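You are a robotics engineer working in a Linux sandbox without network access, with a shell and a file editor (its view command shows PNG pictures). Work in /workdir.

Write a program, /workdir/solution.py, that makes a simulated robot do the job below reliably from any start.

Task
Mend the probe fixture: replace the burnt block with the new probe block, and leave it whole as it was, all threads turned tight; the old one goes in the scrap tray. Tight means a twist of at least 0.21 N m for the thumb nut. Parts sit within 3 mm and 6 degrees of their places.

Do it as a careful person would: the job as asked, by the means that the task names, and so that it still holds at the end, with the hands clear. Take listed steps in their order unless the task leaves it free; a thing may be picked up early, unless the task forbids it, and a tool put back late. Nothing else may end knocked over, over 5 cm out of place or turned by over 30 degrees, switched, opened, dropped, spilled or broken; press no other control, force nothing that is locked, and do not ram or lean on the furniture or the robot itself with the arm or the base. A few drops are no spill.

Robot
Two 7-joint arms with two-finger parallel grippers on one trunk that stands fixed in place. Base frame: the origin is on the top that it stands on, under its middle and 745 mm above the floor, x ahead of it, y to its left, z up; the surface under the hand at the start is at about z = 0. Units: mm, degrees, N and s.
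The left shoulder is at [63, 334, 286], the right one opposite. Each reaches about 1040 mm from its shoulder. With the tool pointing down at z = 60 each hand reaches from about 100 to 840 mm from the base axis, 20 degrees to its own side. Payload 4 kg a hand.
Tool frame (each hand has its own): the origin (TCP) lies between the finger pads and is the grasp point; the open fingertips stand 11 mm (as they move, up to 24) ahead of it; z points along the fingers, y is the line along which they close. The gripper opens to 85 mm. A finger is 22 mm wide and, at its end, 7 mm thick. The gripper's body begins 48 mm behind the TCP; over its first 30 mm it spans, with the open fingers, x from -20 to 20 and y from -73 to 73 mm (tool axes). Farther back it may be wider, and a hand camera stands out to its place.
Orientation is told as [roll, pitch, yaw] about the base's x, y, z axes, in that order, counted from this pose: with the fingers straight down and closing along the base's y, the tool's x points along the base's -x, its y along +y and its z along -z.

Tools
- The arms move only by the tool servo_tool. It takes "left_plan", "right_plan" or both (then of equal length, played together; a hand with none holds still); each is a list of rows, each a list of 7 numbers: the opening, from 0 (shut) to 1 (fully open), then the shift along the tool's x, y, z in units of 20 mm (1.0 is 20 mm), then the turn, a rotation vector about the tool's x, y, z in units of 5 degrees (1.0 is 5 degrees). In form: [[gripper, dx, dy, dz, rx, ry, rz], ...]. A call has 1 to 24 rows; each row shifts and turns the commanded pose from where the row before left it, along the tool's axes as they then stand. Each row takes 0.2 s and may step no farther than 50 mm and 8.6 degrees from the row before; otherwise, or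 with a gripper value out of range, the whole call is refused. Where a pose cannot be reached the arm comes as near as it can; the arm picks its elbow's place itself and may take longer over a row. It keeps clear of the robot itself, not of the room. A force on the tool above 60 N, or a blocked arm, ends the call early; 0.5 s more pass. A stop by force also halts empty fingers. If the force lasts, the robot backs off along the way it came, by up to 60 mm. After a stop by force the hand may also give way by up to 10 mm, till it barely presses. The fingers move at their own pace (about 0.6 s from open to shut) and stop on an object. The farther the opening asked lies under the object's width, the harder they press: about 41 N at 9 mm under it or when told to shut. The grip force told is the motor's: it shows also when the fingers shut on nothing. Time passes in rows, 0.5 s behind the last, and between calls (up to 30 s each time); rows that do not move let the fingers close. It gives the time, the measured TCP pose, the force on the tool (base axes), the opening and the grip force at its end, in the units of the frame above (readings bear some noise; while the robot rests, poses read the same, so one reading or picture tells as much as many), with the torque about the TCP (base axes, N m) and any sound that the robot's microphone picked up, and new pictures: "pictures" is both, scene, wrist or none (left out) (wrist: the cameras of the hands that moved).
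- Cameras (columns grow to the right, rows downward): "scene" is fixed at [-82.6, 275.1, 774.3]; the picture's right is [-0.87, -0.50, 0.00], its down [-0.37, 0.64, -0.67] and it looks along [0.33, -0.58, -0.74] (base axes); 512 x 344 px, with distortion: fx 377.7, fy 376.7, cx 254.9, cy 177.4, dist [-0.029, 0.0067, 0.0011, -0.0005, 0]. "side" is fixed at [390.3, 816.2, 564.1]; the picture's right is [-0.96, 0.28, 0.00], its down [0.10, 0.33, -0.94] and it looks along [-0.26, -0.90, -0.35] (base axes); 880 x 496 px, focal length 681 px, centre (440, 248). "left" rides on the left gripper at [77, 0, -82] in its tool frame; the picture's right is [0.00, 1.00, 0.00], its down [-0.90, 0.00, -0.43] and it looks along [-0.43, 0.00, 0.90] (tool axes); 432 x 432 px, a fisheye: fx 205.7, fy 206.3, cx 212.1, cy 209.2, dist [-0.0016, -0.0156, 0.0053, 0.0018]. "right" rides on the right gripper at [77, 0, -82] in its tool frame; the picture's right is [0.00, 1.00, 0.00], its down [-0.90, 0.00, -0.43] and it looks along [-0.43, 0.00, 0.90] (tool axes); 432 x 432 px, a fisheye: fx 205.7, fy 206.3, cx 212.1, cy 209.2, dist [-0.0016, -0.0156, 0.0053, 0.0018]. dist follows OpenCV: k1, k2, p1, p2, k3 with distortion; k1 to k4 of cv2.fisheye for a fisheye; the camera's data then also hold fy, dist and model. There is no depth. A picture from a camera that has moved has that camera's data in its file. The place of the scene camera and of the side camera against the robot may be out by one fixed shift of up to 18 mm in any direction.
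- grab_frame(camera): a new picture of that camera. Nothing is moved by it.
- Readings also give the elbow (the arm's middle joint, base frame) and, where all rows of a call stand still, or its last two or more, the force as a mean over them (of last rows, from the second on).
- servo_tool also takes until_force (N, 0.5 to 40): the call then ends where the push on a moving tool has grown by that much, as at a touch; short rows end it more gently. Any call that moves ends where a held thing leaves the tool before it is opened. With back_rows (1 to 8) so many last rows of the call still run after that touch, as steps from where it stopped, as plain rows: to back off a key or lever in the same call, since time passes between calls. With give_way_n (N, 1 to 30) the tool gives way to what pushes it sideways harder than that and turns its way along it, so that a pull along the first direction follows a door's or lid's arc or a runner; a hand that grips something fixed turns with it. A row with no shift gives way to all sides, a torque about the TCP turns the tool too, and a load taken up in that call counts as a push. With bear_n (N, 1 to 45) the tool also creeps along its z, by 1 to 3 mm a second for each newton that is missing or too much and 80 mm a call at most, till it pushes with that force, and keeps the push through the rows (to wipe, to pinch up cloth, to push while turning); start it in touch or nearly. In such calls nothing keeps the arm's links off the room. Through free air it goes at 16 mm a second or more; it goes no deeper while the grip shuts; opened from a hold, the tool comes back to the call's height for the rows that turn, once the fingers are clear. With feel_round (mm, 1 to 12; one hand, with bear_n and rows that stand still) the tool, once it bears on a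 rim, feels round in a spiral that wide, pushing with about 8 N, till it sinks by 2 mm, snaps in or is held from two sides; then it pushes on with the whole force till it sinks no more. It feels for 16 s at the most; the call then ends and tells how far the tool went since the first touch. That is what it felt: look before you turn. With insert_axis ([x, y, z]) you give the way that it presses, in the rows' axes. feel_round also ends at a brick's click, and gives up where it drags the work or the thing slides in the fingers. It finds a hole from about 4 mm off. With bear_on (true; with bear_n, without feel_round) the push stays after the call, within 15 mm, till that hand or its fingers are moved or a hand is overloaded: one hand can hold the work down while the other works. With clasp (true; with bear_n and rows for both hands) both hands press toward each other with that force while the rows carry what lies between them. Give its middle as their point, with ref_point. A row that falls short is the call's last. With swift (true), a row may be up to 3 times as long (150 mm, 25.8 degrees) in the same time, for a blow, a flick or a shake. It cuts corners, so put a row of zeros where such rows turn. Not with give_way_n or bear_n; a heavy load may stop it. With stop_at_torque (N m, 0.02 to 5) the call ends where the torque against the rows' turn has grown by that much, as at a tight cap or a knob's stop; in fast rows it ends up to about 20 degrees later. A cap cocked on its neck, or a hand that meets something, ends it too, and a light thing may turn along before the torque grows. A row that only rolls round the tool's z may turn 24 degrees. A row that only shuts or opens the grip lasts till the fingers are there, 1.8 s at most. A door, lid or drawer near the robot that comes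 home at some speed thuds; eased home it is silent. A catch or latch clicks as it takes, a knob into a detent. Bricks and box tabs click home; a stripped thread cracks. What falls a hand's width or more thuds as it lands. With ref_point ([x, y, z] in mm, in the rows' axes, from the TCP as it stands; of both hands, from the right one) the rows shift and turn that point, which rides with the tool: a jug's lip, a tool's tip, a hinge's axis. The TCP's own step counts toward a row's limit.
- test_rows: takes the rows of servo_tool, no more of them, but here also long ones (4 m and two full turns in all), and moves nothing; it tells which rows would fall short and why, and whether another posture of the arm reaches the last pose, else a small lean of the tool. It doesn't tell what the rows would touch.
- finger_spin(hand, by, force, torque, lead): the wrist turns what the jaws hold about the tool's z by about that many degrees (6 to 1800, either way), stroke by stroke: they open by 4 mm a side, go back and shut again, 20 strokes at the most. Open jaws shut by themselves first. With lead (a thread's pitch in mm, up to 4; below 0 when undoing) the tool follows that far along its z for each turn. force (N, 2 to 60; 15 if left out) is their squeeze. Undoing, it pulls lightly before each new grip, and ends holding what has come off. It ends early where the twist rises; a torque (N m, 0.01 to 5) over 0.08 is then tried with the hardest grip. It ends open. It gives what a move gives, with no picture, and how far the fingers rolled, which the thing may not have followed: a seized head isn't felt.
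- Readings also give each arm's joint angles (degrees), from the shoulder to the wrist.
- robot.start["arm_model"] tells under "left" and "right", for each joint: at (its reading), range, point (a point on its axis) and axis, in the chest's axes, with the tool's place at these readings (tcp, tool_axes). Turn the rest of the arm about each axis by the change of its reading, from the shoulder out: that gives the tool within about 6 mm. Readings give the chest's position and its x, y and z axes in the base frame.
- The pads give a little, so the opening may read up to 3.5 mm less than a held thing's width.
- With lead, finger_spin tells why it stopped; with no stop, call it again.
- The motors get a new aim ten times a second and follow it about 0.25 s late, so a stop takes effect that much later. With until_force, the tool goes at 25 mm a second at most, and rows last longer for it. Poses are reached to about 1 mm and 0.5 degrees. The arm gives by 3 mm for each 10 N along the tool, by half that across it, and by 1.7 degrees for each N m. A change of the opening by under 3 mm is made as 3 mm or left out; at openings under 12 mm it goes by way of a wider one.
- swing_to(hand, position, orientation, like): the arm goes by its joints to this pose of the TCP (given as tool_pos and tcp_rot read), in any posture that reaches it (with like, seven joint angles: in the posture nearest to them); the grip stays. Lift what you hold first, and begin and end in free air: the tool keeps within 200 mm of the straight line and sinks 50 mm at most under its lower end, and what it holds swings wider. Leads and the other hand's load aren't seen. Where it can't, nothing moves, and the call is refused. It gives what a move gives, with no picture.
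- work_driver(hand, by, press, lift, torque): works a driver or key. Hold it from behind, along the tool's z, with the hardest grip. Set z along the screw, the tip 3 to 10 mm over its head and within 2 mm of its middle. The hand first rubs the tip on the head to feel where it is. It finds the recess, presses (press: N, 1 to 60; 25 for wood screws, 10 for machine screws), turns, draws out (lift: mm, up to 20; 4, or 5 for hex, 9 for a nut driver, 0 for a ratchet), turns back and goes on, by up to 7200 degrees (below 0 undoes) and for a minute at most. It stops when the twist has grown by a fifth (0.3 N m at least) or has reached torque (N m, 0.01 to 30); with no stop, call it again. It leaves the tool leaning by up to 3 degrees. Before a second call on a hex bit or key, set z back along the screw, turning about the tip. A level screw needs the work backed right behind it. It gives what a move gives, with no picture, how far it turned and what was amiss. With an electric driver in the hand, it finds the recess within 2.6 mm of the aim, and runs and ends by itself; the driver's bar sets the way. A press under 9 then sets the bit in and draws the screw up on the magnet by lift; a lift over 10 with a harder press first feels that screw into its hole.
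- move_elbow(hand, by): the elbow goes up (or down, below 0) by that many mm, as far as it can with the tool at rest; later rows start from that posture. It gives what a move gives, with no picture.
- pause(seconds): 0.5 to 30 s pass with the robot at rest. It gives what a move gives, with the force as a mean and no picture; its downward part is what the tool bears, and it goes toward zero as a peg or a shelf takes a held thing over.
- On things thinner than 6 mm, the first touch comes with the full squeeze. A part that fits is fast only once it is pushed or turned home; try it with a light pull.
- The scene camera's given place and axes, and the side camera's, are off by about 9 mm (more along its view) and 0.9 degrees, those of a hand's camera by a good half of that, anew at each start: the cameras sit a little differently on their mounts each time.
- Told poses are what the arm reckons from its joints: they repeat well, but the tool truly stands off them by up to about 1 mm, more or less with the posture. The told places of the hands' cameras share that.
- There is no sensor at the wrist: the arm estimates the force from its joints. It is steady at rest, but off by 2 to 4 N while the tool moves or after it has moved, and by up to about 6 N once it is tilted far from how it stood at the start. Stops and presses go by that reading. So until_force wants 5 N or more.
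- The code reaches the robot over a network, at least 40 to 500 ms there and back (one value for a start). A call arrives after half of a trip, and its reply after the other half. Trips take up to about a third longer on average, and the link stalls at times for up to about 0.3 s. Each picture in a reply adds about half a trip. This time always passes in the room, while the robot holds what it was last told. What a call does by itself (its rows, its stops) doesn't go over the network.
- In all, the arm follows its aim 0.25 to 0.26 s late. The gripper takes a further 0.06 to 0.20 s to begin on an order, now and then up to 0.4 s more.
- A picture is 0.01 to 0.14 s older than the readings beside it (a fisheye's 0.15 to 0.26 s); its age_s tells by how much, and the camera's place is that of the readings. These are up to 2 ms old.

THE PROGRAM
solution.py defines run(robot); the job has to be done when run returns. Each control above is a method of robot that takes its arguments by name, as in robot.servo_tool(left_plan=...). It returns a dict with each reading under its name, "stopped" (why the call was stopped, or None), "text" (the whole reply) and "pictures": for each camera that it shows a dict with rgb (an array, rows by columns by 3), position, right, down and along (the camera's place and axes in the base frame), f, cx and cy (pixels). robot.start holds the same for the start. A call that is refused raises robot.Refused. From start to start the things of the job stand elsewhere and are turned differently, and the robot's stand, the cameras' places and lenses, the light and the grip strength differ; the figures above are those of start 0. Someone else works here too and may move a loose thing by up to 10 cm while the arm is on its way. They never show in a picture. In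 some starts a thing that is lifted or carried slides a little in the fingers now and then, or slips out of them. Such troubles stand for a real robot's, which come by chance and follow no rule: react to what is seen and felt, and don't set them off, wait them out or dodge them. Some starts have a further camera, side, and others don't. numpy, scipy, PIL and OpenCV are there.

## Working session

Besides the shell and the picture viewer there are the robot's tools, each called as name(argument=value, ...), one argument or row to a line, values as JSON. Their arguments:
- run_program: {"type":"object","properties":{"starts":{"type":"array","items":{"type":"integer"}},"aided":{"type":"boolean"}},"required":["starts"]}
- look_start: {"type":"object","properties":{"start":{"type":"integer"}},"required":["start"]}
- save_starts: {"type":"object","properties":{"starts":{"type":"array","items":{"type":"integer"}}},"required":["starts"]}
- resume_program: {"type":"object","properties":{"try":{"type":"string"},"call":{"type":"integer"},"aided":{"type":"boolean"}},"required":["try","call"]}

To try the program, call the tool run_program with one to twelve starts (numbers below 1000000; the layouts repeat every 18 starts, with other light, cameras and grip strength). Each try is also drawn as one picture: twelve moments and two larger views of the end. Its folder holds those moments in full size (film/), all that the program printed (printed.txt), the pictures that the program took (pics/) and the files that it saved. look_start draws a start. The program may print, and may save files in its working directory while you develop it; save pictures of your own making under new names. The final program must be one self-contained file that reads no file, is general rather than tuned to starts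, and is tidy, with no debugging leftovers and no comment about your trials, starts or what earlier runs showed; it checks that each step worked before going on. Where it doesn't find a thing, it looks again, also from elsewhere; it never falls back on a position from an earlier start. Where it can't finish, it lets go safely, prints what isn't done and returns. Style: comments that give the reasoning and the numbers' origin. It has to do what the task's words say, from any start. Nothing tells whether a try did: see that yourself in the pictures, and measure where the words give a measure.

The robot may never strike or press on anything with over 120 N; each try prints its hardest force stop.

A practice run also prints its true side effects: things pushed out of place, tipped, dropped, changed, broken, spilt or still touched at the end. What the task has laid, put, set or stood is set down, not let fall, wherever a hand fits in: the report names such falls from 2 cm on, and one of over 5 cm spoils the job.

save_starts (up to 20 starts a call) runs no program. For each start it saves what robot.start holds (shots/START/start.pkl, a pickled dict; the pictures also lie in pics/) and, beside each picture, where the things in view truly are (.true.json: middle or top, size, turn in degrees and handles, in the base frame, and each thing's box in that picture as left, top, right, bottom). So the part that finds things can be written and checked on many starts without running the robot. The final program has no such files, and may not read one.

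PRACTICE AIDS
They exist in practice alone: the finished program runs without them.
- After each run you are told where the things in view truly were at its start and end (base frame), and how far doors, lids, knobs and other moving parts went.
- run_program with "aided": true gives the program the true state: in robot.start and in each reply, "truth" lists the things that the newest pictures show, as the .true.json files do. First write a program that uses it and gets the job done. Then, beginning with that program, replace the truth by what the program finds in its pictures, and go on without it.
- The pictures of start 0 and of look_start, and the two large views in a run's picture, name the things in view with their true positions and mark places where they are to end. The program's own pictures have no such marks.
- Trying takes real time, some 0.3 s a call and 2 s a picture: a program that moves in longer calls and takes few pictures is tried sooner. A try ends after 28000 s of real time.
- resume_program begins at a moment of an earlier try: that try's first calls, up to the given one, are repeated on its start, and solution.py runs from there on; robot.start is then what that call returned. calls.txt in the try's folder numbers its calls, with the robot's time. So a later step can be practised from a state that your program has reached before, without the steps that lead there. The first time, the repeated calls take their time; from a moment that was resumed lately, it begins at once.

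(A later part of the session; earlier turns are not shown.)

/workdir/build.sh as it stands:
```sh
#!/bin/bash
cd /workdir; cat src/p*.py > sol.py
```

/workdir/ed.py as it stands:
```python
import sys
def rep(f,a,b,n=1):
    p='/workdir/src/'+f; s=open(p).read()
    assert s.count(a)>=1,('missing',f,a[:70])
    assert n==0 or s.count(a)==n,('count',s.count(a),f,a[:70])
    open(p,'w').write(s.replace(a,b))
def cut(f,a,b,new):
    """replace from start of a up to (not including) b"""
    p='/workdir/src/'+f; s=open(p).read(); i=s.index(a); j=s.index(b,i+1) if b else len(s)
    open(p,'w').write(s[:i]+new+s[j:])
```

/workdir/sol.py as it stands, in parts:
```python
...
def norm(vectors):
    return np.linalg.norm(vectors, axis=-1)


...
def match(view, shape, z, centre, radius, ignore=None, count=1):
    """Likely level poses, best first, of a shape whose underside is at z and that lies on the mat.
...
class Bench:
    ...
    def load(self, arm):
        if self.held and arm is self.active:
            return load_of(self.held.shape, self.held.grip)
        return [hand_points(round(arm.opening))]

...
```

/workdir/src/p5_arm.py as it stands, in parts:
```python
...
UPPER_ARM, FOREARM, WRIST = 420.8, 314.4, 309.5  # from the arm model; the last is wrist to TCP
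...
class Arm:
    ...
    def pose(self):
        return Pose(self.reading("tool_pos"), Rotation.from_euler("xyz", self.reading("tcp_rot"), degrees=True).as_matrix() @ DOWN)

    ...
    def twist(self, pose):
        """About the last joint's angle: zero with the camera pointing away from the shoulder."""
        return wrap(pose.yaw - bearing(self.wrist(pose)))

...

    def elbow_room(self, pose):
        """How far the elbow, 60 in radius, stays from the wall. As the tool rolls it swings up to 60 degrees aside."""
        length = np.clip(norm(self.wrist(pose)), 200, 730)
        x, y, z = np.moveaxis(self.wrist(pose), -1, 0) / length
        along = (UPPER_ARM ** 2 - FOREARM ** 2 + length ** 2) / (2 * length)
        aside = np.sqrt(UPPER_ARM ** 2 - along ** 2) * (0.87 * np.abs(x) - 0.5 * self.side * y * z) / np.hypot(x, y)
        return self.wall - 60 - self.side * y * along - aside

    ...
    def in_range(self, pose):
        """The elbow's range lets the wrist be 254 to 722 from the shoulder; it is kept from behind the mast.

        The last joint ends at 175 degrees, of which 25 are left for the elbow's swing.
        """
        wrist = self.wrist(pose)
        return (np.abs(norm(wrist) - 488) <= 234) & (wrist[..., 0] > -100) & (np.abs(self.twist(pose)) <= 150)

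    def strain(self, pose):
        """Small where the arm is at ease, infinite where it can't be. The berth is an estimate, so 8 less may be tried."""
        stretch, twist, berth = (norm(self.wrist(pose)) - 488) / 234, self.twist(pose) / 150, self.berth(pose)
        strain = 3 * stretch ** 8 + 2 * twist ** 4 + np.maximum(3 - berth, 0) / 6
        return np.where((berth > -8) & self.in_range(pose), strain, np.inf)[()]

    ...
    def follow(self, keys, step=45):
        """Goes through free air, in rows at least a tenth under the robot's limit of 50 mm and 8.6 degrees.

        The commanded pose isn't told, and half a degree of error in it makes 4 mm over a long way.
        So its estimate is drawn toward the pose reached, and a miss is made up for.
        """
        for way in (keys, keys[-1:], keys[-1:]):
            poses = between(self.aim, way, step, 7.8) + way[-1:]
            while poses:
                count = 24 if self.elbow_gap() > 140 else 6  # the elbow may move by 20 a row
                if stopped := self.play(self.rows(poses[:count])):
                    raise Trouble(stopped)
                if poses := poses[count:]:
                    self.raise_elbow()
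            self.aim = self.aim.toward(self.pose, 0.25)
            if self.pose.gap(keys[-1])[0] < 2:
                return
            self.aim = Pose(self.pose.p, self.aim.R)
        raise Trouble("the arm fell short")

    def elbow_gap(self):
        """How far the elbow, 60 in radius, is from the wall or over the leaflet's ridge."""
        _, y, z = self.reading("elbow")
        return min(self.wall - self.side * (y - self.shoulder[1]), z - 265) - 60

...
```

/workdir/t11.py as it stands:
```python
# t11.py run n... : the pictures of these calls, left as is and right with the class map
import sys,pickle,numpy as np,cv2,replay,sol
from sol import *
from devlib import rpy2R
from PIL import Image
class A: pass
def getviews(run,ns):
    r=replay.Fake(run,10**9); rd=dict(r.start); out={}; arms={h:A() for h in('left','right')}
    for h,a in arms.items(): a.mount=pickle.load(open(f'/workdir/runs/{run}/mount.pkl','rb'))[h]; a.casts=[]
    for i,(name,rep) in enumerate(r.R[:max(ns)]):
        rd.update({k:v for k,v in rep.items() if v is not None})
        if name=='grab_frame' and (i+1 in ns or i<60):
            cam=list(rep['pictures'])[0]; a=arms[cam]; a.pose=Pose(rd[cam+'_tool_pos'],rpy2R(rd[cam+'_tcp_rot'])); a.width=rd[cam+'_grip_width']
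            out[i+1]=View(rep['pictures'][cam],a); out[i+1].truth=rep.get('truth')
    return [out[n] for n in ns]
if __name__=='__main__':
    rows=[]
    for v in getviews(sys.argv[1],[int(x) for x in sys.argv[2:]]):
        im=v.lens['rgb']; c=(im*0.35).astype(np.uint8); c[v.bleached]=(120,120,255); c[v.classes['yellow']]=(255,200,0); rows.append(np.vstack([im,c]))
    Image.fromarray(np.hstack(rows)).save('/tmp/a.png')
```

```bash
cd /workdir; cat > elbstat.py <<'E'
import sys,glob,pickle,numpy as np,os
rows=[]
for d in sorted(glob.glob('runs/02[4-9]*/replies.pkl')):
    run=d.split('/')[1]; f=open(d,'rb'); pickle.load(f); L={}
    for l in open(f'runs/{run}/log.txt'):
        w=l.split()
        if w and w[0].isdigit() and len(w)>3 and 'TEST' not in l: L[int(w[0])]=w
    n=0
    if run.startswith('028'): continue
    try:
        while True:
            name,r=pickle.load(f); n+=1
            if name in('servo_tool','move_elbow') and n in L:
                h={'l':'left','r':'right'}[L[n][3]]
                rows.append((run,n,L[n][2],r[h+'_elbow'],r[h+'_joint angles'],r[h+'_tcp_rot']))
    except Exception: pass
pickle.dump(rows,open('/tmp/elb.pkl','wb'))
z=np.array([r[3][2] for r in rows]); j7=np.array([r[4][6] for r in rows])
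print(len(rows),np.percentile(z,[0.1,1,5,25,50]),(abs(j7)>170).sum(),(abs(j7)>160).sum())
import collections
print(collections.Counter((r[0],r[2].split('/')[0]+'/'+r[2].split('/')[1]) for r in rows if r[3][2]<440))
print(collections.Counter((r[2].split('/')[0]+'/'+r[2].split('/')[1]) for r in rows if abs(r[4][6])>170))
E
ls runs | tr '\n' ' ' | tail -c 900; python3 elbstat.py
```

```text
012_start8 012_start9 013_start0 013_start4 013_start9 014_start4 015_start4 016_start0 016_start1 016_start2 016_start3 016_start5 016_start7 016_start8 016_start9 017_start2 018_start0 019_start1 019_start3 019_start5 019_start7 019_start8 019_start9 020_start1 020_start4 020_start8 020_start9 021_start1 021_start4 021_start8 021_start9 022_start10 022_start4 022_start8 022_start9 023_start10 023_start4 023_start8 023_start9 024_start0 024_start1 024_start2 024_start3 024_start4 024_start5 024_start8 024_start9 025_start0 025_start4 025_start8 025_start9 026_start2 026_start4 027_start0 027_start1 027_start11 027_start2 027_start4 027_start6 027_start8 027_start9 028_start1 028_start14 028_start3 028_start5 028_start6 028_start7 028_start8 028_start9 029_start1 029_start14 029_start2 029_start3 029_start4 029_start5 029_start8 029_start9 030_start18 030_start22 030_start26 030_start27 4137 [227.5936 392.     471.9    529.     580.1   ] 0 0
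Counter({('024_start0', 'put_home/screw_on'): 32, ('024_start1', 'put_home/screw_on'): 26, ('024_start5', 'put_home/screw_on'): 21, ('024_start1', 'pick/stand_up'): 8, ('024_start2', 'pick/stand_up'): 4, ('024_start2', 'put_home/lower_onto'): 2, ('025_start4', 'pick/approach'): 2, ('027_start4', 'pick/approach'): 2, ('024_start0', 'put_home/rise'): 1, ('024_start2', 'put_home/let_go'): 1, ('024_start2', 'put_home/rise'): 1, ('024_start2', 'pick/approach'): 1, ('024_start4', 'pick/approach'): 1, ('024_start4', 'pick/follow'): 1, ('024_start4', 'pick/feel_to'): 1, ('024_start4', 'pick/grip'): 1, ('024_start4', 'pick/lift'): 1, ('025_start4', 'pick/follow'): 1, ('025_start4', 'pick/feel_to'): 1, ('025_start4', 'pick/grip'): 1, ('025_start4', 'pick/lift'): 1, ('027_start4', 'pick/follow'): 1, ('027_start4', 'pick/feel_to'): 1, ('027_start4', 'pick/grip'): 1, ('027_start4', 'pick/lift'): 1})
Counter()
```

```bash
cd /workdir; cat > elbstat.py <<'E'
import sys,glob,pickle,numpy as np,os,collections
from scipy.spatial.transform import Rotation
rows=[]
DOWN=np.diag([-1.,1,-1])
for d in sorted(glob.glob(sys.argv[1]+'/replies.pkl')):
    run=d.split('/')[1]; f=open(d,'rb'); pickle.load(f); L={}
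    for l in open(f'runs/{run}/log.txt'):
        w=l.split()
        if w and w[0].isdigit() and len(w)>3 and 'TEST' not in l: L[int(w[0])]=w
    n=0
    if run.startswith('028'): continue
    try:
        while True:
            name,r=pickle.load(f); n+=1
            if name in('servo_tool','move_elbow') and n in L:
                h={'l':'left','r':'right'}[L[n][3]]
                z=(Rotation.from_euler('xyz',r[h+'_tcp_rot'],degrees=True).as_matrix()@DOWN)[:,2]
                w=np.array(r[h+'_tool_pos'])-309.5*z-[63,334*(1 if h=='left' else -1),286]
                Lw=np.linalg.norm(w); dd=np.hypot(*w[:2])
                phi=90+np.degrees(np.arctan2(w[2],dd))-np.degrees(np.arccos(np.clip((Lw**2+314.4**2-420.8**2)/(2*Lw*314.4),-1,1)))
                t=np.degrees(np.arctan2(z[:2]@w[:2]/dd,-z[2]))
                rows.append((run,n,L[n][2],r[h+'_elbow'],r[h+'_joint angles'],round(phi-t),round(np.degrees(np.arccos(-z[2])))))
    except EOFError: pass
pickle.dump(rows,open('/tmp/elb.pkl','wb'))
b=np.array([r[5] for r in rows]); j=np.array([r[4] for r in rows]); ln=np.array([r[6] for r in rows]); z=np.array([r[3][2] for r in rows])
print(len(rows),'bend pct',np.percentile(b,[0.1,1,5,25,50]))
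for lo,hi in((-99,0),(0,5),(5,10),(10,15),(15,20),(20,30),(30,200)):
  for nm,m0 in(('up',ln<8),('lean',ln>=8)):
    m=(b>=lo)&(b<hi)&m0
    if m.any(): print(lo,hi,nm,m.sum(),'j6<0',(j[m,5]<0).sum(),'|j5|>90',(abs(j[m,4])>90).sum(),'z pct',np.percentile(z[m],[0,5,50]).round())
fl=collections.defaultdict(list)
for r in rows:
    if r[4][5]<0 and abs(r[4][4])>80: fl[r[0]].append(r[1])
for k,v in fl.items(): print(k,len(v),v[0],v[-1])
E
python3 elbstat.py 'runs/02[4-9]*'
```

```text
/workdir/elbstat.py:22: RuntimeWarning: invalid value encountered in arccos
  rows.append((run,n,L[n][2],r[h+'_elbow'],r[h+'_joint angles'],round(phi-t),round(np.degrees(np.arccos(-z[2])))))
Traceback (most recent call last):
  File "/workdir/elbstat.py", line 22, in <module>
    rows.append((run,n,L[n][2],r[h+'_elbow'],r[h+'_joint angles'],round(phi-t),round(np.degrees(np.arccos(-z[2])))))
                                                                               ~~~~~^^^^^^^^^^^^^^^^^^^^^^^^^^^^^^
ValueError: cannot convert float NaN to integer
```

```bash
cd /workdir; sed -i 's/np.arccos(-z\[2\])/np.arccos(min(-z[2],1))/' elbstat.py; python3 elbstat.py 'runs/02[4-9]*'
```

```text
Traceback (most recent call last):
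  File "/workdir/elbstat.py", line 16, in <module>
    h={'l':'left','r':'right'}[L[n][3]]
      ~~~~~~~~~~~~~~~~~~~~~~~~^^^^^^^^^
KeyError: '9'
```

```bash
cd /workdir; sed -i "s/and n in L:/and n in L and L[n][3] in 'lr':/; s/if w and w\[0\].isdigit() and len(w)>3 and 'TEST' not in l/if w and w[0].isdigit() and len(w)>3 and 'TEST' not in l and w[3] in('l','r')/" elbstat.py; python3 elbstat.py 'runs/02[4-9]*'
```

```text
8085 bend pct [-38. -19.  20.  39.  50.]
-99 0 lean 137 j6<0 104 |j5|>90 29 z pct [183. 267. 539.]
0 5 lean 17 j6<0 0 |j5|>90 0 z pct [502. 511. 621.]
5 10 lean 53 j6<0 1 |j5|>90 1 z pct [564. 589. 633.]
10 15 up 13 j6<0 0 |j5|>90 0 z pct [625. 626. 629.]
10 15 lean 82 j6<0 2 |j5|>90 2 z pct [394. 505. 627.]
15 20 up 16 j6<0 0 |j5|>90 0 z pct [442. 442. 631.]
15 20 lean 76 j6<0 2 |j5|>90 2 z pct [424. 499. 614.]
20 30 up 310 j6<0 2 |j5|>90 2 z pct [451. 582. 621.]
20 30 lean 218 j6<0 9 |j5|>90 9 z pct [336. 523. 605.]
30 200 up 6417 j6<0 72 |j5|>90 72 z pct [269. 473. 597.]
30 200 lean 746 j6<0 6 |j5|>90 6 z pct [367. 425. 569.]
029_start1 93 869 1125
029_start8 2 159 160
```

```bash
cd /workdir; python3 - <<'E'
import pickle,collections
rows=pickle.load(open('/tmp/elb.pkl','rb'))
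c=collections.Counter((r[0],'/'.join(r[2].split('/')[:2])) for r in rows if r[5]<5)
print(c)
print(collections.Counter((r[0],'/'.join(r[2].split('/')[:2])) for r in rows if 5<=r[5]<15))
for r in rows:
    if r[0]=='029_start1' and 845<r[1]<875: print(r[1],r[2][-25:],[round(x) for x in r[4]],r[5],r[6])
E
```

```text
Counter({('029_start14', 'pick/stand_up'): 23, ('024_start1', 'pick/stand_up'): 18, ('029_start3', 'pick/stand_up'): 18, ('029_start8', 'pick/stand_up'): 16, ('024_start2', 'pick/stand_up'): 9, ('029_start1', 'set_aside/follow'): 6, ('029_start1', 'set_aside/lower_onto'): 6, ('027_start4', 'set_aside/lower_onto'): 4, ('027_start9', 'back_off/rise'): 4, ('026_start2', 'follow'): 3, ('027_start4', 'set_aside/follow'): 3, ('029_start1', 'set_aside/let_go'): 3, ('029_start1', 'set_aside/feel_to'): 3, ('029_start1', 'set_aside/rise'): 3, ('027_start4', 'pick/lift'): 2, ('027_start4', 'set_aside/let_go'): 2, ('027_start4', 'set_aside/feel_to'): 2, ('027_start6', 'pick/feel_to'): 2, ('027_start6', 'pick/grip'): 2, ('029_start1', 'pick/feel_to'): 2, ('029_start1', 'pick/grip'): 2, ('029_start8', 'set_aside/lower_onto'): 2, ('026_start2', 'feel_to'): 1, ('027_start0', 'pick/shove'): 1, ('027_start4', 'pick/approach'): 1, ('027_start4', 'pick/follow'): 1, ('027_start4', 'pick/feel_to'): 1, ('027_start4', 'pick/grip'): 1, ('027_start4', 'set_aside/rise'): 1, ('027_start9', 'set_aside/follow'): 1, ('027_start9', 'finish/feel_to'): 1, ('027_start9', 'finish/let_go'): 1, ('027_start9', 'finish/rise'): 1, ('029_start1', 'back_off/grip'): 1, ('029_start1', 'back_off/rise'): 1, ('029_start14', 'back_off/grip'): 1, ('029_start14', 'back_off/rise'): 1, ('029_start8', 'back_off/rise'): 1, ('029_start8', 'set_aside/follow'): 1, ('029_start8', 'set_aside/let_go'): 1, ('029_start8',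 'set_aside/rise'): 1})
Counter({('029_start1', 'pick/lift'): 8, ('029_start1', 'pick/approach'): 6, ('029_start1', 'pick/feel_to'): 5, ('029_start1', 'pick/grip'): 5, ('024_start3', 'set_aside/lower_onto'): 4, ('027_start0', 'pick/feel_to'): 4, ('027_start0', 'pick/grip'): 4, ('027_start6', 'pick/lift'): 4, ('024_start3', 'set_aside/follow'): 3, ('024_start3', 'pick/approach'): 3, ('024_start3', 'pick/follow'): 3, ('024_start3', 'pick/feel_to'): 3, ('024_start3', 'pick/grip'): 3, ('024_start3', 'pick/lift'): 3, ('029_start1', 'pick/follow'): 3, ('024_start1', 'set_aside/lower_onto'): 2, ('024_start3', 'set_aside/let_go'): 2, ('024_start3', 'set_aside/rise'): 2, ('024_start3', 'back_off/grip'): 2, ('025_start0', 'set_aside/lower_onto'): 2, ('025_start9', 'set_aside/lower_onto'): 2, ('026_start2', 'follow'): 2, ('026_start4', 'follow'): 2, ('027_start0', 'pick/shove'): 2, ('027_start1', 'set_aside/lower_onto'): 2, ('027_start6', 'set_aside/lower_onto'): 2, ('027_start6', 'pick/approach'): 2, ('027_start6', 'pick/follow'): 2, ('029_start1', 'set_aside/lower_onto'): 2, ('029_start5', 'set_aside/lower_onto'): 2, ('029_start9', 'pick/shove'): 2, ('024_start0', 'pick/feel_to'): 1, ('024_start0', 'pick/grip'): 1, ('024_start1', 'set_aside/follow'): 1, ('024_start1', 'set_aside/let_go'): 1, ('024_start2', 'pick/follow'): 1, ('024_start2', 'pick/feel_to'): 1, ('024_start2', 'pick/grip'): 1, ('024_start8', 'put_home/press'): 1, ('024_start8', 'put_home/feel_to'): 1, ('024_start8', 'put_home/let_go'): 1, ('025_start0', 'set_aside/follow'): 1, ('025_start0', 'set_aside/let_go'): 1, ('025_start0', 'set_aside/rise'): 1, ('025_start0', 'pick/feel_to'): 1, ('025_start0', 'pick/grip'): 1, ('025_start9', 'pick/feel_to'): 1, ('025_start9', 'pick/grip'): 1, ('025_start9', 'set_aside/follow'):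 1, ('025_start9', 'back_off/rise'): 1, ('026_start2', 'feel_to'): 1, ('026_start4', 'feel_to'): 1, ('027_start0', 'set_aside/lower_onto'): 1, ('027_start0', 'set_aside/let_go'): 1, ('027_start0', 'set_aside/feel_to'): 1, ('027_start0', 'pick/lift'): 1, ('027_start0', 'pick/approach'): 1, ('027_start0', 'back_off/grip'): 1, ('027_start0', 'back_off/rise'): 1, ('027_start1', 'set_aside/follow'): 1, ('027_start1', 'set_aside/let_go'): 1, ('027_start1', 'pick/feel_to'): 1, ('027_start1', 'pick/grip'): 1, ('027_start1', 'pick/lift'): 1, ('027_start4', 'set_aside/rise'): 1, ('027_start6', 'set_aside/follow'): 1, ('027_start6', 'set_aside/let_go'): 1, ('027_start6', 'set_aside/rise'): 1, ('027_start6', 'pick/feel_to'): 1, ('027_start6', 'pick/grip'): 1, ('027_start6', 'back_off/grip'): 1, ('027_start9', 'set_aside/lower_onto'): 1, ('027_start9', 'set_aside/let_go'): 1, ('027_start9', 'pick/feel_to'): 1, ('027_start9', 'pick/grip'): 1, ('027_start9', 'pick/lift'): 1, ('029_start1', 'set_aside/follow'): 1, ('029_start1', 'set_aside/let_go'): 1, ('029_start5', 'set_aside/follow'): 1, ('029_start5', 'set_aside/let_go'): 1, ('029_start5', 'set_aside/rise'): 1, ('029_start9', 'set_aside/follow'): 1, ('029_start9', 'set_aside/lower_onto'): 1, ('029_start9', 'set_aside/let_go'): 1, ('029_start9', 'pick/feel_to'): 1, ('029_start9', 'pick/grip'): 1})
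847 search/watch/follow [90, 34, 22, 92, -14, 58, -34] 57 0
850 search/watch/follow [71, 18, 0, 117, 0, 45, 49] 45 0
853 search/watch/follow [93, 25, 44, 113, -22, 50, -98] 47 0
854 search/watch/follow [93, 25, 44, 114, -22, 50, -97] 47 0
858 pick/approach/follow [46, 32, -18, 125, 11, 6, 12] 6 21
860 pick/follow [46, 32, -18, 125, 11, 6, 12] 6 21
861 pick/feel_to [48, 35, -15, 125, 11, 2, 12] 2 21
862 pick/grip [48, 35, -16, 125, 11, 3, 12] 3 20
863 pick/lift/feel_to [44, 29, -21, 123, 10, 11, 13] 11 20
864 pick/lift/follow [43, 28, -22, 122, 10, 13, 13] 13 20
866 set_aside/follow [46, 31, -3, 140, -39, -23, -33] -18 30
867 set_aside/follow [58, 38, -6, 139, -62, -38, -50] -18 37
868 back_off/grip [58, 38, -6, 139, -62, -38, -50] -18 37
869 back_off/rise/follow [63, 24, 2, 137, -84, -29, -25] -3 37
871 search/watch/follow [4, 32, -54, 96, -153, -66, 116] 61 0
874 search/watch/follow [-4, 31, -53, 111, -149, -53, 115] 47 0
```

```bash
cd /workdir; python3 - <<'E'
from ed import *
rep('src/p5_arm.py','''    def elbow_room(self, pose):''','''    def bend(self, pose):
        """The angle from the forearm down to the tool, with the elbow at its highest. At zero the wrist flips over."""
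        wrist = self.wrist(pose)
        length, out = np.clip(norm(wrist), 200, 730), norm(wrist[..., :2])
        forearm = np.arctan2(wrist[..., 2], out) + np.arcsin((length ** 2 + FOREARM ** 2 - UPPER_ARM ** 2) / (2 * length * FOREARM))
        return np.degrees(forearm - np.arctan2((pose.R[..., :2, 2] * wrist[..., :2]).sum(-1) / out, -pose.R[..., 2, 2]))

    def elbow_room(self, pose):''')
rep('src/p5_arm.py','''        return (np.abs(norm(wrist) - 488) <= 234) & (wrist[..., 0] > -100) & (np.abs(self.twist(pose)) <= 150)''',
'''        reached = (np.abs(norm(wrist) - 488) <= 234) & (wrist[..., 0] > -100)
        return reached & (np.abs(self.twist(pose)) <= 150) & (self.bend(pose) > 2)''')
rep('src/p5_arm.py','''        strain = 3 * stretch ** 8 + 2 * twist ** 4 + np.maximum(3 - berth, 0) / 6''',
'''        strain = 3 * stretch ** 8 + 2 * twist ** 4 + np.maximum(3 - berth, 0) / 6 + np.maximum(12 - self.bend(pose), 0) / 10''')
rep('src/p5_arm.py','''                count = 24 if self.elbow_gap() > 140 else 6  # the elbow may move by 20 a row''',
'''                upright = max(pose.R[2, 2] for pose in poses) < -0.9
                count = 24 if upright and self.elbow_gap() > 140 else 6  # else the elbow may sink by 20 a row''')
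E
./build.sh; grep -n "DROP\|nowhere" runs/029_start5/log.txt | tail -4; tail -60 runs/029_start5/log.txt | cut -c1-220 | head -40
```

```text
86:#. DROP 0 [ 180. -224.  121.]
133:#. DROP 1 [ 172. -233.  106.]
179:#. DROP 2 [ 176. -184.  104.]
225:#. DROP 3 [ 177. -327.  135.]
334 524.2 search/watch/look/look r 0  None None F None Tz 0 w None   probe[161,-26,15]-169/0 guide[177,-265,45]-90/0 thumb[177,-203,58]-90/0 thumb[214,-273,29]90/90 burnt[177,-265,39]-90/0 scrap[162,-571,20]-89/0
#. locate [ 169.5 -657.1   13.3] 71 0.33 0.97 0.33
#. fitted [(0.23, 3, 5), (0.5, 9, 97), (0.25, 6, 14), (0.4, 11, 82)]
336 528.5 search/watch/follow r 12  [175.5, -326.4, 294.7] [0.1, -0.1, -120.0] F [1.1, -0.3, 0.5] Tz -0.12 w 85.1  
337 528.5 search/watch/look/look r 0  None None F None Tz 0 w None   probe[161,-26,15]-169/0 guide[177,-265,45]-90/0 thumb[177,-203,58]-90/0 thumb[214,-273,29]90/90 burnt[177,-265,39]-90/0 scrap[162,-571,20]-89/0
339 532.3 search/watch/follow r 13  [235.3, -618.0, 155.0] [0.1, 0.0, 149.9] F [-0.3, 0.2, 1.9] Tz -0.05 w 85.1  
340 532.3 search/watch/look/look r 0  None None F None Tz 0 w None   probe[161,-26,15]-169/0 guide[177,-265,45]-90/0 thumb[177,-203,58]-90/0 thumb[214,-273,29]90/90 burnt[177,-265,39]-90/0 scrap[162,-571,20]-89/0
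342 535.9 search/watch/follow r 13  [234.9, -547.6, 155.3] [-0.1, 0.0, 60.0] F [0.1, -1.2, 1.7] Tz -0.04 w 85.1  
343 535.9 search/watch/look/look r 0  None None F None Tz 0 w None   probe[161,-26,15]-169/0 guide[177,-265,45]-90/0 thumb[177,-203,58]-90/0 thumb[214,-273,29]90/90 burnt[177,-265,39]-90/0 scrap[162,-571,20]-89/0
345 541.8 search/watch/follow r 24  [234.8, -477.5, 200.8] [0.1, -0.1, -119.7] F [0.6, -0.6, 1.2] Tz 0.0 w 85.1  
346 542.6 search/watch/follow r 1  [234.7, -477.7, 200.7] [0.0, -0.1, -119.8] F [0.4, -0.7, 1.0] Tz -0.01 w 85.1  
347 542.6 search/watch/look/look r 0  None None F None Tz 0 w None   probe[161,-26,15]-169/0 guide[177,-265,45]-90/0 thumb[177,-203,58]-90/0 thumb[214,-273,29]90/90 burnt[177,-265,39]-90/0 scrap[162,-571,20]-89/0
#. locate [ 323.2 -509.9   57.4] 84 0.29 0.2 0.0
#. fitted [(0.37, 48, 14), (0.38, 57, 83), (0.36, 51, 6), (0.33, 59, 77)]
349 546.1 search/watch/follow r 9  [119.9, -423.9, 295.9] [0.0, 0.2, 179.8] F [1.2, -0.1, 0.1] Tz -0.09 w 85.1  
350 546.1 search/watch/look/look r 0  None None F None Tz 0 w None   probe[161,-26,15]-169/0 guide[177,-265,45]-90/0 thumb[177,-203,58]-90/0 thumb[214,-273,29]90/90 burnt[177,-265,39]-90/0 scrap[162,-571,20]-89/0
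#. review scrap tray [ 162. -553.    0.] [ 163. -571.    0.]
352 548.7 search/watch/follow r 6  [300.5, -354.5, 294.8] [0.0, 0.0, -150.0] F [-0.2, 0.3, -0.2] Tz -0.05 w 85.1  
353 548.7 search/watch/look/look r 0  None None F None Tz 0 w None   probe[161,-26,15]-169/0 guide[177,-265,45]-90/0 thumb[177,-203,58]-90/0 thumb[214,-273,29]90/90 burnt[177,-265,39]-90/0 scrap[162,-571,20]-89/0
355 551.7 search/watch/follow r 9  [119.3, -175.0, 294.9] [-0.2, -0.3, -89.9] F [0.7, -0.2, 0.7] Tz -0.09 w 85.1  
356 551.7 search/watch/look/look r 0  None None F None Tz 0 w None   probe[161,-26,15]-169/0 guide[177,-265,45]-90/0 thumb[177,-203,58]-90/0 thumb[214,-273,29]90/90 burnt[177,-265,39]-90/0
358 554.8 search/watch/follow r 9  [300.2, -174.3, 294.9] [-0.2, 0.1, -150.0] F [0.5, -0.1, -0.2] Tz -0.09 w 85.1  
359 554.8 search/watch/look/look r 0  None None F None Tz 0 w None   probe[161,-26,15]-169/0 guide[177,-265,45]-90/0 thumb[177,-203,58]-90/0 thumb[214,-273,29]90/90 burnt[177,-265,39]-90/0
361 559.5 search/watch/follow r 17  [119.9, -534.9, 295.6] [0.1, 0.0, 89.8] F [1.4, 0.4, 0.2] Tz -0.1 w 85.1  
362 559.5 search/watch/look/look r 0  None None F None Tz 0 w None   probe[161,-26,15]-169/0 guide[177,-265,45]-90/0 thumb[177,-203,58]-90/0 thumb[214,-273,29]90/90 burnt[177,-265,39]-90/0 scrap[162,-571,20]-89/0
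364 563.2 search/watch/follow r 12  [406.5, -698.1, 155.3] [0.2, 0.0, 90.0] F [1.4, 0.4, 1.6] Tz -0.08 w 85.1  
365 563.2 search/watch/look/look r 0  None None F None Tz 0 w None   probe[161,-26,15]-169/0 guide[177,-265,45]-90/0 thumb[177,-203,58]-90/0 thumb[214,-273,29]90/90 burnt[177,-265,39]-90/0 scrap[162,-571,20]-89/0
367 568.5 search/watch/follow r 21  [335.9, -699.9, 155.8] [0.1, -0.1, -119.9] F [1.4, 0.4, 0.1] Tz -0.1 w 85.1  
368 568.5 search/watch/look/look r 0  None None F None Tz 0 w None   probe[161,-26,15]-169/0 guide[177,-265,45]-90/0 thumb[177,-203,58]-90/0 thumb[214,-273,29]90/90 burnt[177,-265,39]-90/0 scrap[162,-571,20]-89/0
370 572.0 search/watch/follow r 13  [406.0, -768.4, 155.3] [-0.1, -0.1, 150.2] F [0.2, 0.4, 1.5] Tz -0.08 w 85.1  
371 572.0 search/watch/look/look r 0  None None F None Tz 0 w None   probe[161,-26,15]-169/0 guide[177,-265,45]-90/0 thumb[177,-203,58]-90/0 thumb[214,-273,29]90/90 burnt[177,-265,39]-90/0 scrap[162,-571,20]-89/0
#. locate [ 479.6 -711.3   48.1] 73 0.46 0.67 0.44
#. fitted [(0.19, 42, 6), (0.23, 46, 80), (0.12, 40, 13), (0.1, 53, 62)]
373 575.8 search/watch/follow r 11  [299.5, -534.1, 295.2] [0.1, 0.1, 149.9] F [0.8, -0.5, -0.1] Tz -0.09 w 85.1  
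374 575.8 search/watch/look/look r 0  None None F None Tz 0 w None   probe[161,-26,15]-169/0 guide[177,-265,45]-90/0 thumb[177,-203,58]-90/0 thumb[214,-273,29]90/90 burnt[177,-265,39]-90/0 scrap[162,-571,20]-89/0
376 579.7 search/watch/follow r 13  [412.5, -740.2, 155.3] [0.1, 0.3, 90.1] F [-0.8, -0.4, 0.8] Tz -0.1 w 85.1  
377 579.7 search/watch/look/look r 0  None None F None Tz 0 w None   probe[161,-26,15]-169/0 guide[177,-265,45]-90/0 thumb[177,-203,58]-90/0 thumb[214,-273,29]90/90 burnt[177,-265,39]-90/0 scrap[162,-571,20]-89/0
379 585.0 search/watch/follow r 21  [342.5, -741.4, 155.2] [0.1, -0.2, -119.9] F [0.4, 0.8, 1.3] Tz -0.08 w 85.1  
380 585.0 search/watch/look/look r 0  None None F None Tz 0 w None   probe[161,-26,15]-169/0 guide[177,-265,45]-90/0 thumb[177,-203,58]-90/0 thumb[214,-273,29]90/90 burnt[177,-265,39]-90/0 scrap[162,-571,20]-89/0
382 590.8 search/watch/follow r 24  [393.1, -740.8, 155.8] [-0.2, 0.0, 65.7] F [-1.1, -0.4, 1.2] Tz -0.06 w 85.1  Traceback (most recent call last):
  File "<stdin>", line 2, in <module>
  File "/workdir/ed.py", line 3, in rep
    p='/workdir/src/'+f; s=open(p).read()
                           ~~~~^^^
FileNotFoundError: [Errno 2] No such file or directory: '/workdir/src/src/p5_arm.py'
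```

```bash
cd /workdir; python3 - <<'E'
from ed import *
rep('p5_arm.py','''    def elbow_room(self, pose):''','''    def bend(self, pose):
        """The angle from the forearm down to the tool, with the elbow at its highest. At zero the wrist flips over."""
        wrist = self.wrist(pose)
        length, out = np.clip(norm(wrist), 200, 730), norm(wrist[..., :2])
        forearm = np.arctan2(wrist[..., 2], out) + np.arcsin((length ** 2 + FOREARM ** 2 - UPPER_ARM ** 2) / (2 * length * FOREARM))
        return np.degrees(forearm - np.arctan2((pose.R[..., :2, 2] * wrist[..., :2]).sum(-1) / out, -pose.R[..., 2, 2]))

    def elbow_room(self, pose):''')
rep('p5_arm.py','''        return (np.abs(norm(wrist) - 488) <= 234) & (wrist[..., 0] > -100) & (np.abs(self.twist(pose)) <= 150)''',
'''        reached = (np.abs(norm(wrist) - 488) <= 234) & (wrist[..., 0] > -100)
        return reached & (np.abs(self.twist(pose)) <= 150) & (self.bend(pose) > 2)''')
rep('p5_arm.py','''        strain = 3 * stretch ** 8 + 2 * twist ** 4 + np.maximum(3 - berth, 0) / 6''',
'''        strain = 3 * stretch ** 8 + 2 * twist ** 4 + np.maximum(3 - berth, 0) / 6 + np.maximum(12 - self.bend(pose), 0) / 10''')
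rep('p5_arm.py','''                count = 24 if self.elbow_gap() > 140 else 6  # the elbow may move by 20 a row''',
'''                upright = max(pose.R[2, 2] for pose in poses) < -0.9
                count = 24 if upright and self.elbow_gap() > 140 else 6  # else the elbow may sink by 20 a row''')
E
./build.sh; awk 'NR>=225 && NR<=262' runs/029_start5/log.txt | cut -c1-130; python3 - <<'E'
import sys; sys.path.insert(0,'/workdir')
import os; os.chdir('/workdir')
import re
ns=[int(l.split()[0]) for i,l in enumerate(open('runs/029_start5/log.txt')) if i>225 and 'look/look' in l][:4]
print(ns); os.system('python3 t11.py 029_start5 '+' '.join(map(str,ns)))
E
```

```text
#. DROP 3 [ 177. -327.  135.]
226 380.2 back_off/grip l 2  [177.1, -327.4, 134.6] [-0.1, -0.1, 150.3] F [0.9, 1.4, 1.5] Tz -0.02 w 36.1  
227 381.3 back_off/rise/follow l 2  [177.0, -327.4, 134.6] [-0.1, -0.1, 150.3] F [0.7, 1.4, 1.4] Tz -0.02 w 36.1  
229 383.0 search/watch/follow l 4  [177.2, -257.3, 214.5] [0.1, 0.0, 149.8] F [0.4, 0.3, 0.8] Tz -0.05 w 36.1  
230 383.0 search/watch/look/look l 0  None None F None Tz 0 w None   probe[161,-26,15]-169/0 guide[177,-265,45]-90/0 thumb[177,-20
232 385.1 search/watch/follow l 5  [209.2, -202.2, 154.8] [0.0, -0.1, -179.7] F [0.3, -0.8, 1.1] Tz 0.01 w 36.3  
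233 385.1 search/watch/look/look l 0  None None F None Tz 0 w None   probe[161,-26,15]-169/0 guide[177,-265,45]-90/0 thumb[177,-20
234 search/watch/route/way/obstacle TEST left hand would fall short: row 2 (row 2: the arm would meet the other arm; short by 8.0 
235 search/watch/route/way/obstacle TEST left hand would fall short: row 2 (row 2: the arm would meet the other arm; short by 8.0 
236 search/watch/route/way/obstacle TEST left hand would fall short: row 2, 3 (row 2: the arm would meet the other arm; short by 3
237 search/watch/route/way/obstacle TEST left hand would fall short: row 3 (row 3: the arm would meet the other arm; short by 18.0
238 search/watch/route/way/obstacle TEST left hand would fall short: row 3 (row 3: the arm would meet the other arm; short by 12.0
239 search/watch/route/way/obstacle TEST left hand would fall short: row 3 (row 3: the arm would meet the other arm; short by 17.0
240 search/watch/route/way/obstacle TEST left hand would fall short: row 3 (row 3: the arm would meet the other arm; short by 18.0
241 search/watch/route/way/obstacle TEST left hand would fall short: row 3 (row 3: the arm would meet the other arm; short by 15.0
243 390.4 search/watch/follow l 17  [209.2, -271.3, 109.1] [0.1, -0.3, 60.1] F [0.9, 0.1, 2.3] Tz 0.02 w 36.1  
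244 390.4 search/watch/look/look l 0  None None F None Tz 0 w None   probe[161,-26,15]-169/0 guide[177,-265,45]-90/0 thumb[177,-20
246 394.0 search/watch/follow l 13  [208.9, -202.3, 155.4] [-0.1, 0.2, -30.0] F [1.0, -2.1, -0.8] Tz 0.0 w 36.1  
247 394.0 search/watch/look/look l 0  None None F None Tz 0 w None   probe[161,-26,15]-169/0 guide[177,-265,45]-90/0 thumb[177,-20
#. locate [ 206.1 -271.2   32.1] 78 0.37 0.72 0.0
#. fitted [(0.21, 16, 16), (0.29, 38, 74), (0.36, 21, 12), (0.24, 36, 76)]
249 399.0 search/watch/follow l 17  [238.9, -51.9, 155.4] [-0.1, 0.2, 89.9] F [0.6, 0.5, 0.9] Tz -0.05 w 36.1  
250 399.0 search/watch/look/look l 0  None None F None Tz 0 w None   probe[161,-26,15]-169/0 guide[177,-265,45]-90/0 thumb[177,-20
252 402.6 search/watch/follow l 13  [169.6, 17.8, 155.7] [0.2, 0.0, -180.0] F [0.8, -1.3, 0.4] Tz -0.07 w 36.1  
253 402.6 search/watch/look/look l 0  None None F None Tz 0 w None   probe[161,-26,15]-169/0 guide[177,-265,45]-90/0 thumb[177,-20
255 408.4 search/watch/follow l 24  [169.6, -121.5, 154.7] [0.3, -0.1, 0.1] F [1.9, 1.5, 0.9] Tz -0.03 w 36.1  
256 409.3 search/watch/follow l 1  [169.7, -121.3, 154.8] [0.3, -0.1, 0.2] F [1.9, 1.4, 0.8] Tz -0.03 w 36.1  
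257 409.3 search/watch/look/look l 0  None None F None Tz 0 w None   probe[161,-26,15]-169/0 guide[177,-265,45]-90/0 thumb[177,-20
#. locate [227.  -74.5  68.3] 85 -0.35 0.01 0.01
#. fitted [(0.0, 58, 0), (0.0, 68, 85), (0.0, 63, 0), (0.0, 68, 85)]
259 412.0 search/watch/follow l 5  [176.5, -186.4, 295.3] [-0.1, 0.1, 30.1] F [2.3, -0.3, 0.1] Tz -0.05 w 36.1  
260 412.0 search/watch/look/look l 0  None None F None Tz 0 w None   probe[161,-26,15]-169/0 guide[177,-265,45]-90/0 thumb[177,-20
262 418.2 search/watch/follow l 24  [87.9, 512.1, 244.5] [0.2, 0.1, 179.9] F [1.7, 0.0, -0.4] Tz -0.03 w 36.1  
263 419.2 search/watch/follow l 2  [88.6, 512.5, 200.5] [0.0, 0.1, 179.9] F [0.4, -0.1, 0.1] Tz -0.1 w 36.1  
264 419.2 search/watch/look/look l 0  None None F None Tz 0 w None   probe[161,-26,15]-169/0 guide[177,-265,45]-90/0 thumb[177,-20
266 424.7 search/watch/follow l 19  [298.1, 302.9, 155.1] [-0.1, 0.0, 59.9] F [-0.4, -0.9, 1.5] Tz -0.15 w 36.1  
267 424.7 search/watch/look/look l 0  None None F None Tz 0 w None   probe[161,-26,15]-169/0 guide[177,-265,45]-90/0 thumb[177,-20
269 430.6 search/watch/follow l 24  [299.0, 241.0, 154.1] [0.2, -0.1, -113.2] F [-0.5, 0.8, 1.9] Tz -0.08 w 36.1  
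[230, 233, 244, 247]
```

View /tmp/a.png

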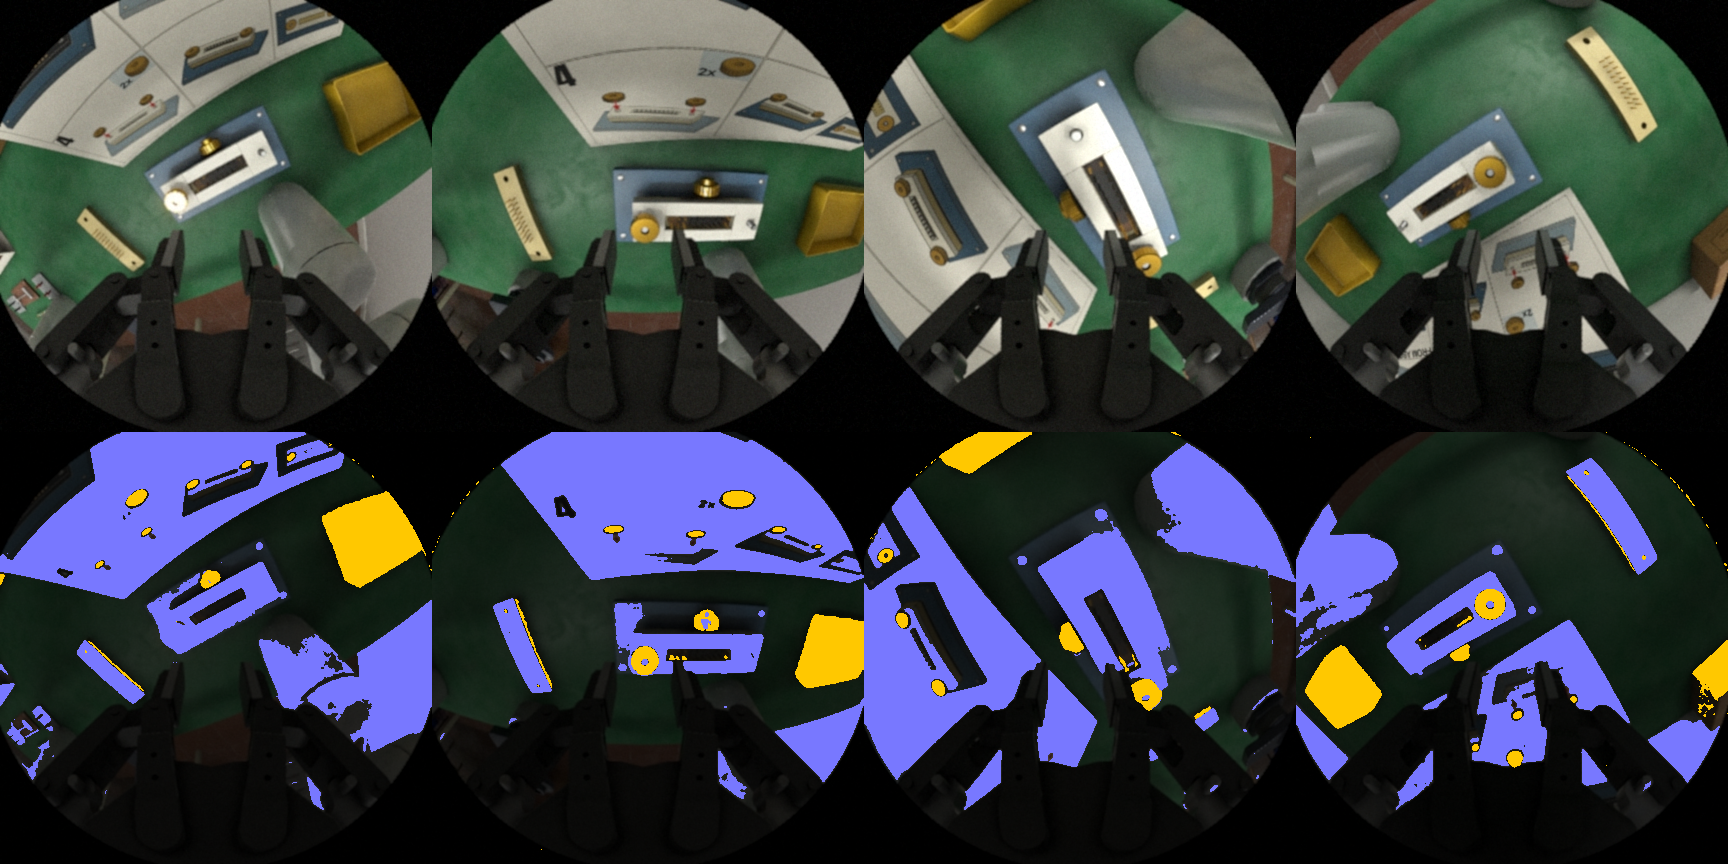

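```bash
cd /workdir; cat > locstat.py <<'E'
import glob,re,sys,numpy as np
N=[];B=[]
for f in sorted(glob.glob(sys.argv[1]+'/log.txt')):
    if '028' in f: continue
    last=''
    for l in open(f):
        if 'look/look' in l: last=l
        m=re.match(r'#\. locate (\D*?) ?\[(.*)\] (.*)',l)
        if m:
            p=np.array(m[2].split(),float); v=list(map(float,m[3].split()))
            key={'':'thumb','guide plate':'guide','burnt block':'burnt','probe block':'probe'}[m[1]]
            T=[np.array(t.split(','),float) for t in re.findall(key+r'\[([^\]]*)\]',last)]
            d=min([np.linalg.norm((t-p)[:2]) for t in T],default=999)
            (B if m[1] else N).append((round(d),v[-3:],round(p[2]),f.split('/')[1],key))
for nm,S,lim in(('nut',N,14),('box',B,32)):
    print(nm,len(S),'true',sum(s[0]<lim for s in S))
    print(' true low:',sorted([(s[1],s[0],s[3]) for s in S if s[0]<lim])[:12])
    print(' true hi around:',sorted([(s[1][::-1],s[0],s[3]) for s in S if s[0]<lim])[-4:])
    print(' false:',sorted([(s[1],s[0],s[2]) for s in S if s[0]>=lim and s[1][0]>0.12 and s[1][2]<0.35],reverse=True)[:30])
E
python3 locstat.py 'runs/02[5-9]*'
```

```text
nut 57 true 39
 true low: [([0.37, 0.72, 0.0], 8, '029_start5'), ([0.53, 0.89, 0.0], 8, '029_start8'), ([0.54, 0.94, 0.0], 9, '029_start3'), ([0.57, 0.9, 0.0], 8, '029_start3'), ([0.58, 0.89, 0.0], 8, '029_start14'), ([0.59, 0.89, 0.0], 8, '029_start3'), ([0.6, 0.87, 0.0], 8, '029_start14'), ([0.63, 0.78, 0.01], 3, '029_start14'), ([0.63, 0.96, 0.0], 8, '029_start3'), ([0.64, 0.77, 0.01], 4, '029_start14'), ([0.68, 0.95, 0.0], 1, '029_start5'), ([0.77, 0.88, 0.02], 3, '029_start14')]
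 true hi around: [([0.02, 0.88, 0.77], 3, '029_start14'), ([0.02, 0.95, 0.9], 2, '029_start5'), ([0.04, 0.93, 0.84], 5, '029_start3'), ([0.04, 0.93, 0.85], 1, '029_start3')]
 false: [([0.35, 0.19, 0.0], 251, 56), ([0.33, 0.97, 0.33], 387, 13), ([0.29, 0.2, 0.0], 261, 57), ([0.13, 0.58, 0.06], 575, 22)]
box 1148 true 770
 true low: [([-88.0, 44.0, 0.46], 12, '025_start8'), ([-77.0, 19.0, 0.86], 1, '025_start4'), ([-76.0, 17.0, 0.86], 0, '025_start4'), ([-76.0, 20.0, 0.78], 1, '025_start4'), ([-60.0, 0.0, 0.95], 1, '025_start9'), ([-53.0, 6.0, 0.9], 2, '025_start9'), ([-42.0, 12.0, 0.95], 3, '025_start9'), ([0.25, 0.51, 0.29], 25, '027_start6'), ([0.25, 0.62, 0.3], 21, '027_start6'), ([0.27, 0.64, 0.05], 9, '027_start9'), ([0.43, 0.72, 0.0], 4, '027_start8'), ([0.44, 0.92, 0.03], 2, '029_start1')]
 true hi around: [([0.89, 1.0, 83.0], 1, '025_start4'), ([0.9, 6.0, -53.0], 2, '025_start9'), ([0.95, 0.0, -60.0], 1, '025_start9'), ([0.95, 12.0, -42.0], 3, '025_start9')]
 false: [([111.0, 10.0, 0.33], 245, 66), ([105.0, 37.0, 0.34], 355, 63), ([102.0, 8.0, 0.15], 139, 24), ([91.0, 12.0, 0.3], 465, 23), ([90.0, 5.0, 0.1], 495, 73), ([89.0, 26.0, 0.27], 434, 51), ([88.0, 10.0, 0.12], 269, 28), ([87.0, 3.0, 0.14], 273, 30), ([86.0, 3.0, 0.15], 277, 22), ([86.0, 1.0, 0.13], 394, 30), ([83.0, 9.0, 0.17], 265, 41), ([81.0, 25.0, 0.32], 695, 61), ([81.0, 1.0, 0.27], 403, 20), ([80.0, 16.0, 0.14], 355, 30), ([79.0, 67.0, 0.28], 442, 89), ([77.0, 43.0, 0.22], 494, 78), ([77.0, 20.0, 0.34], 189, 23), ([77.0, 17.0, 0.15], 351, 16), ([73.0, 13.0, 0.13], 390, 22), ([70.0, 46.0, 0.33], 285, 23), ([67.0, 48.0, 0.31], 518, 62), ([67.0, 4.0, 0.14], 348, 3), ([65.0, 23.0, 0.18], 570, 62), ([65.0, 16.0, 0.13], 91, 71), ([59.0, 31.0, 0.14], 693, 105), ([56.0, 41.0, 0.21], 361, 85), ([56.0, 33.0,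 0.28], 59, 48), ([52.0, 35.0, 0.31], 781, 71), ([46.0, 43.0, 0.22], 724, 65), ([46.0, 21.0, 0.17], 670, 99)]
```

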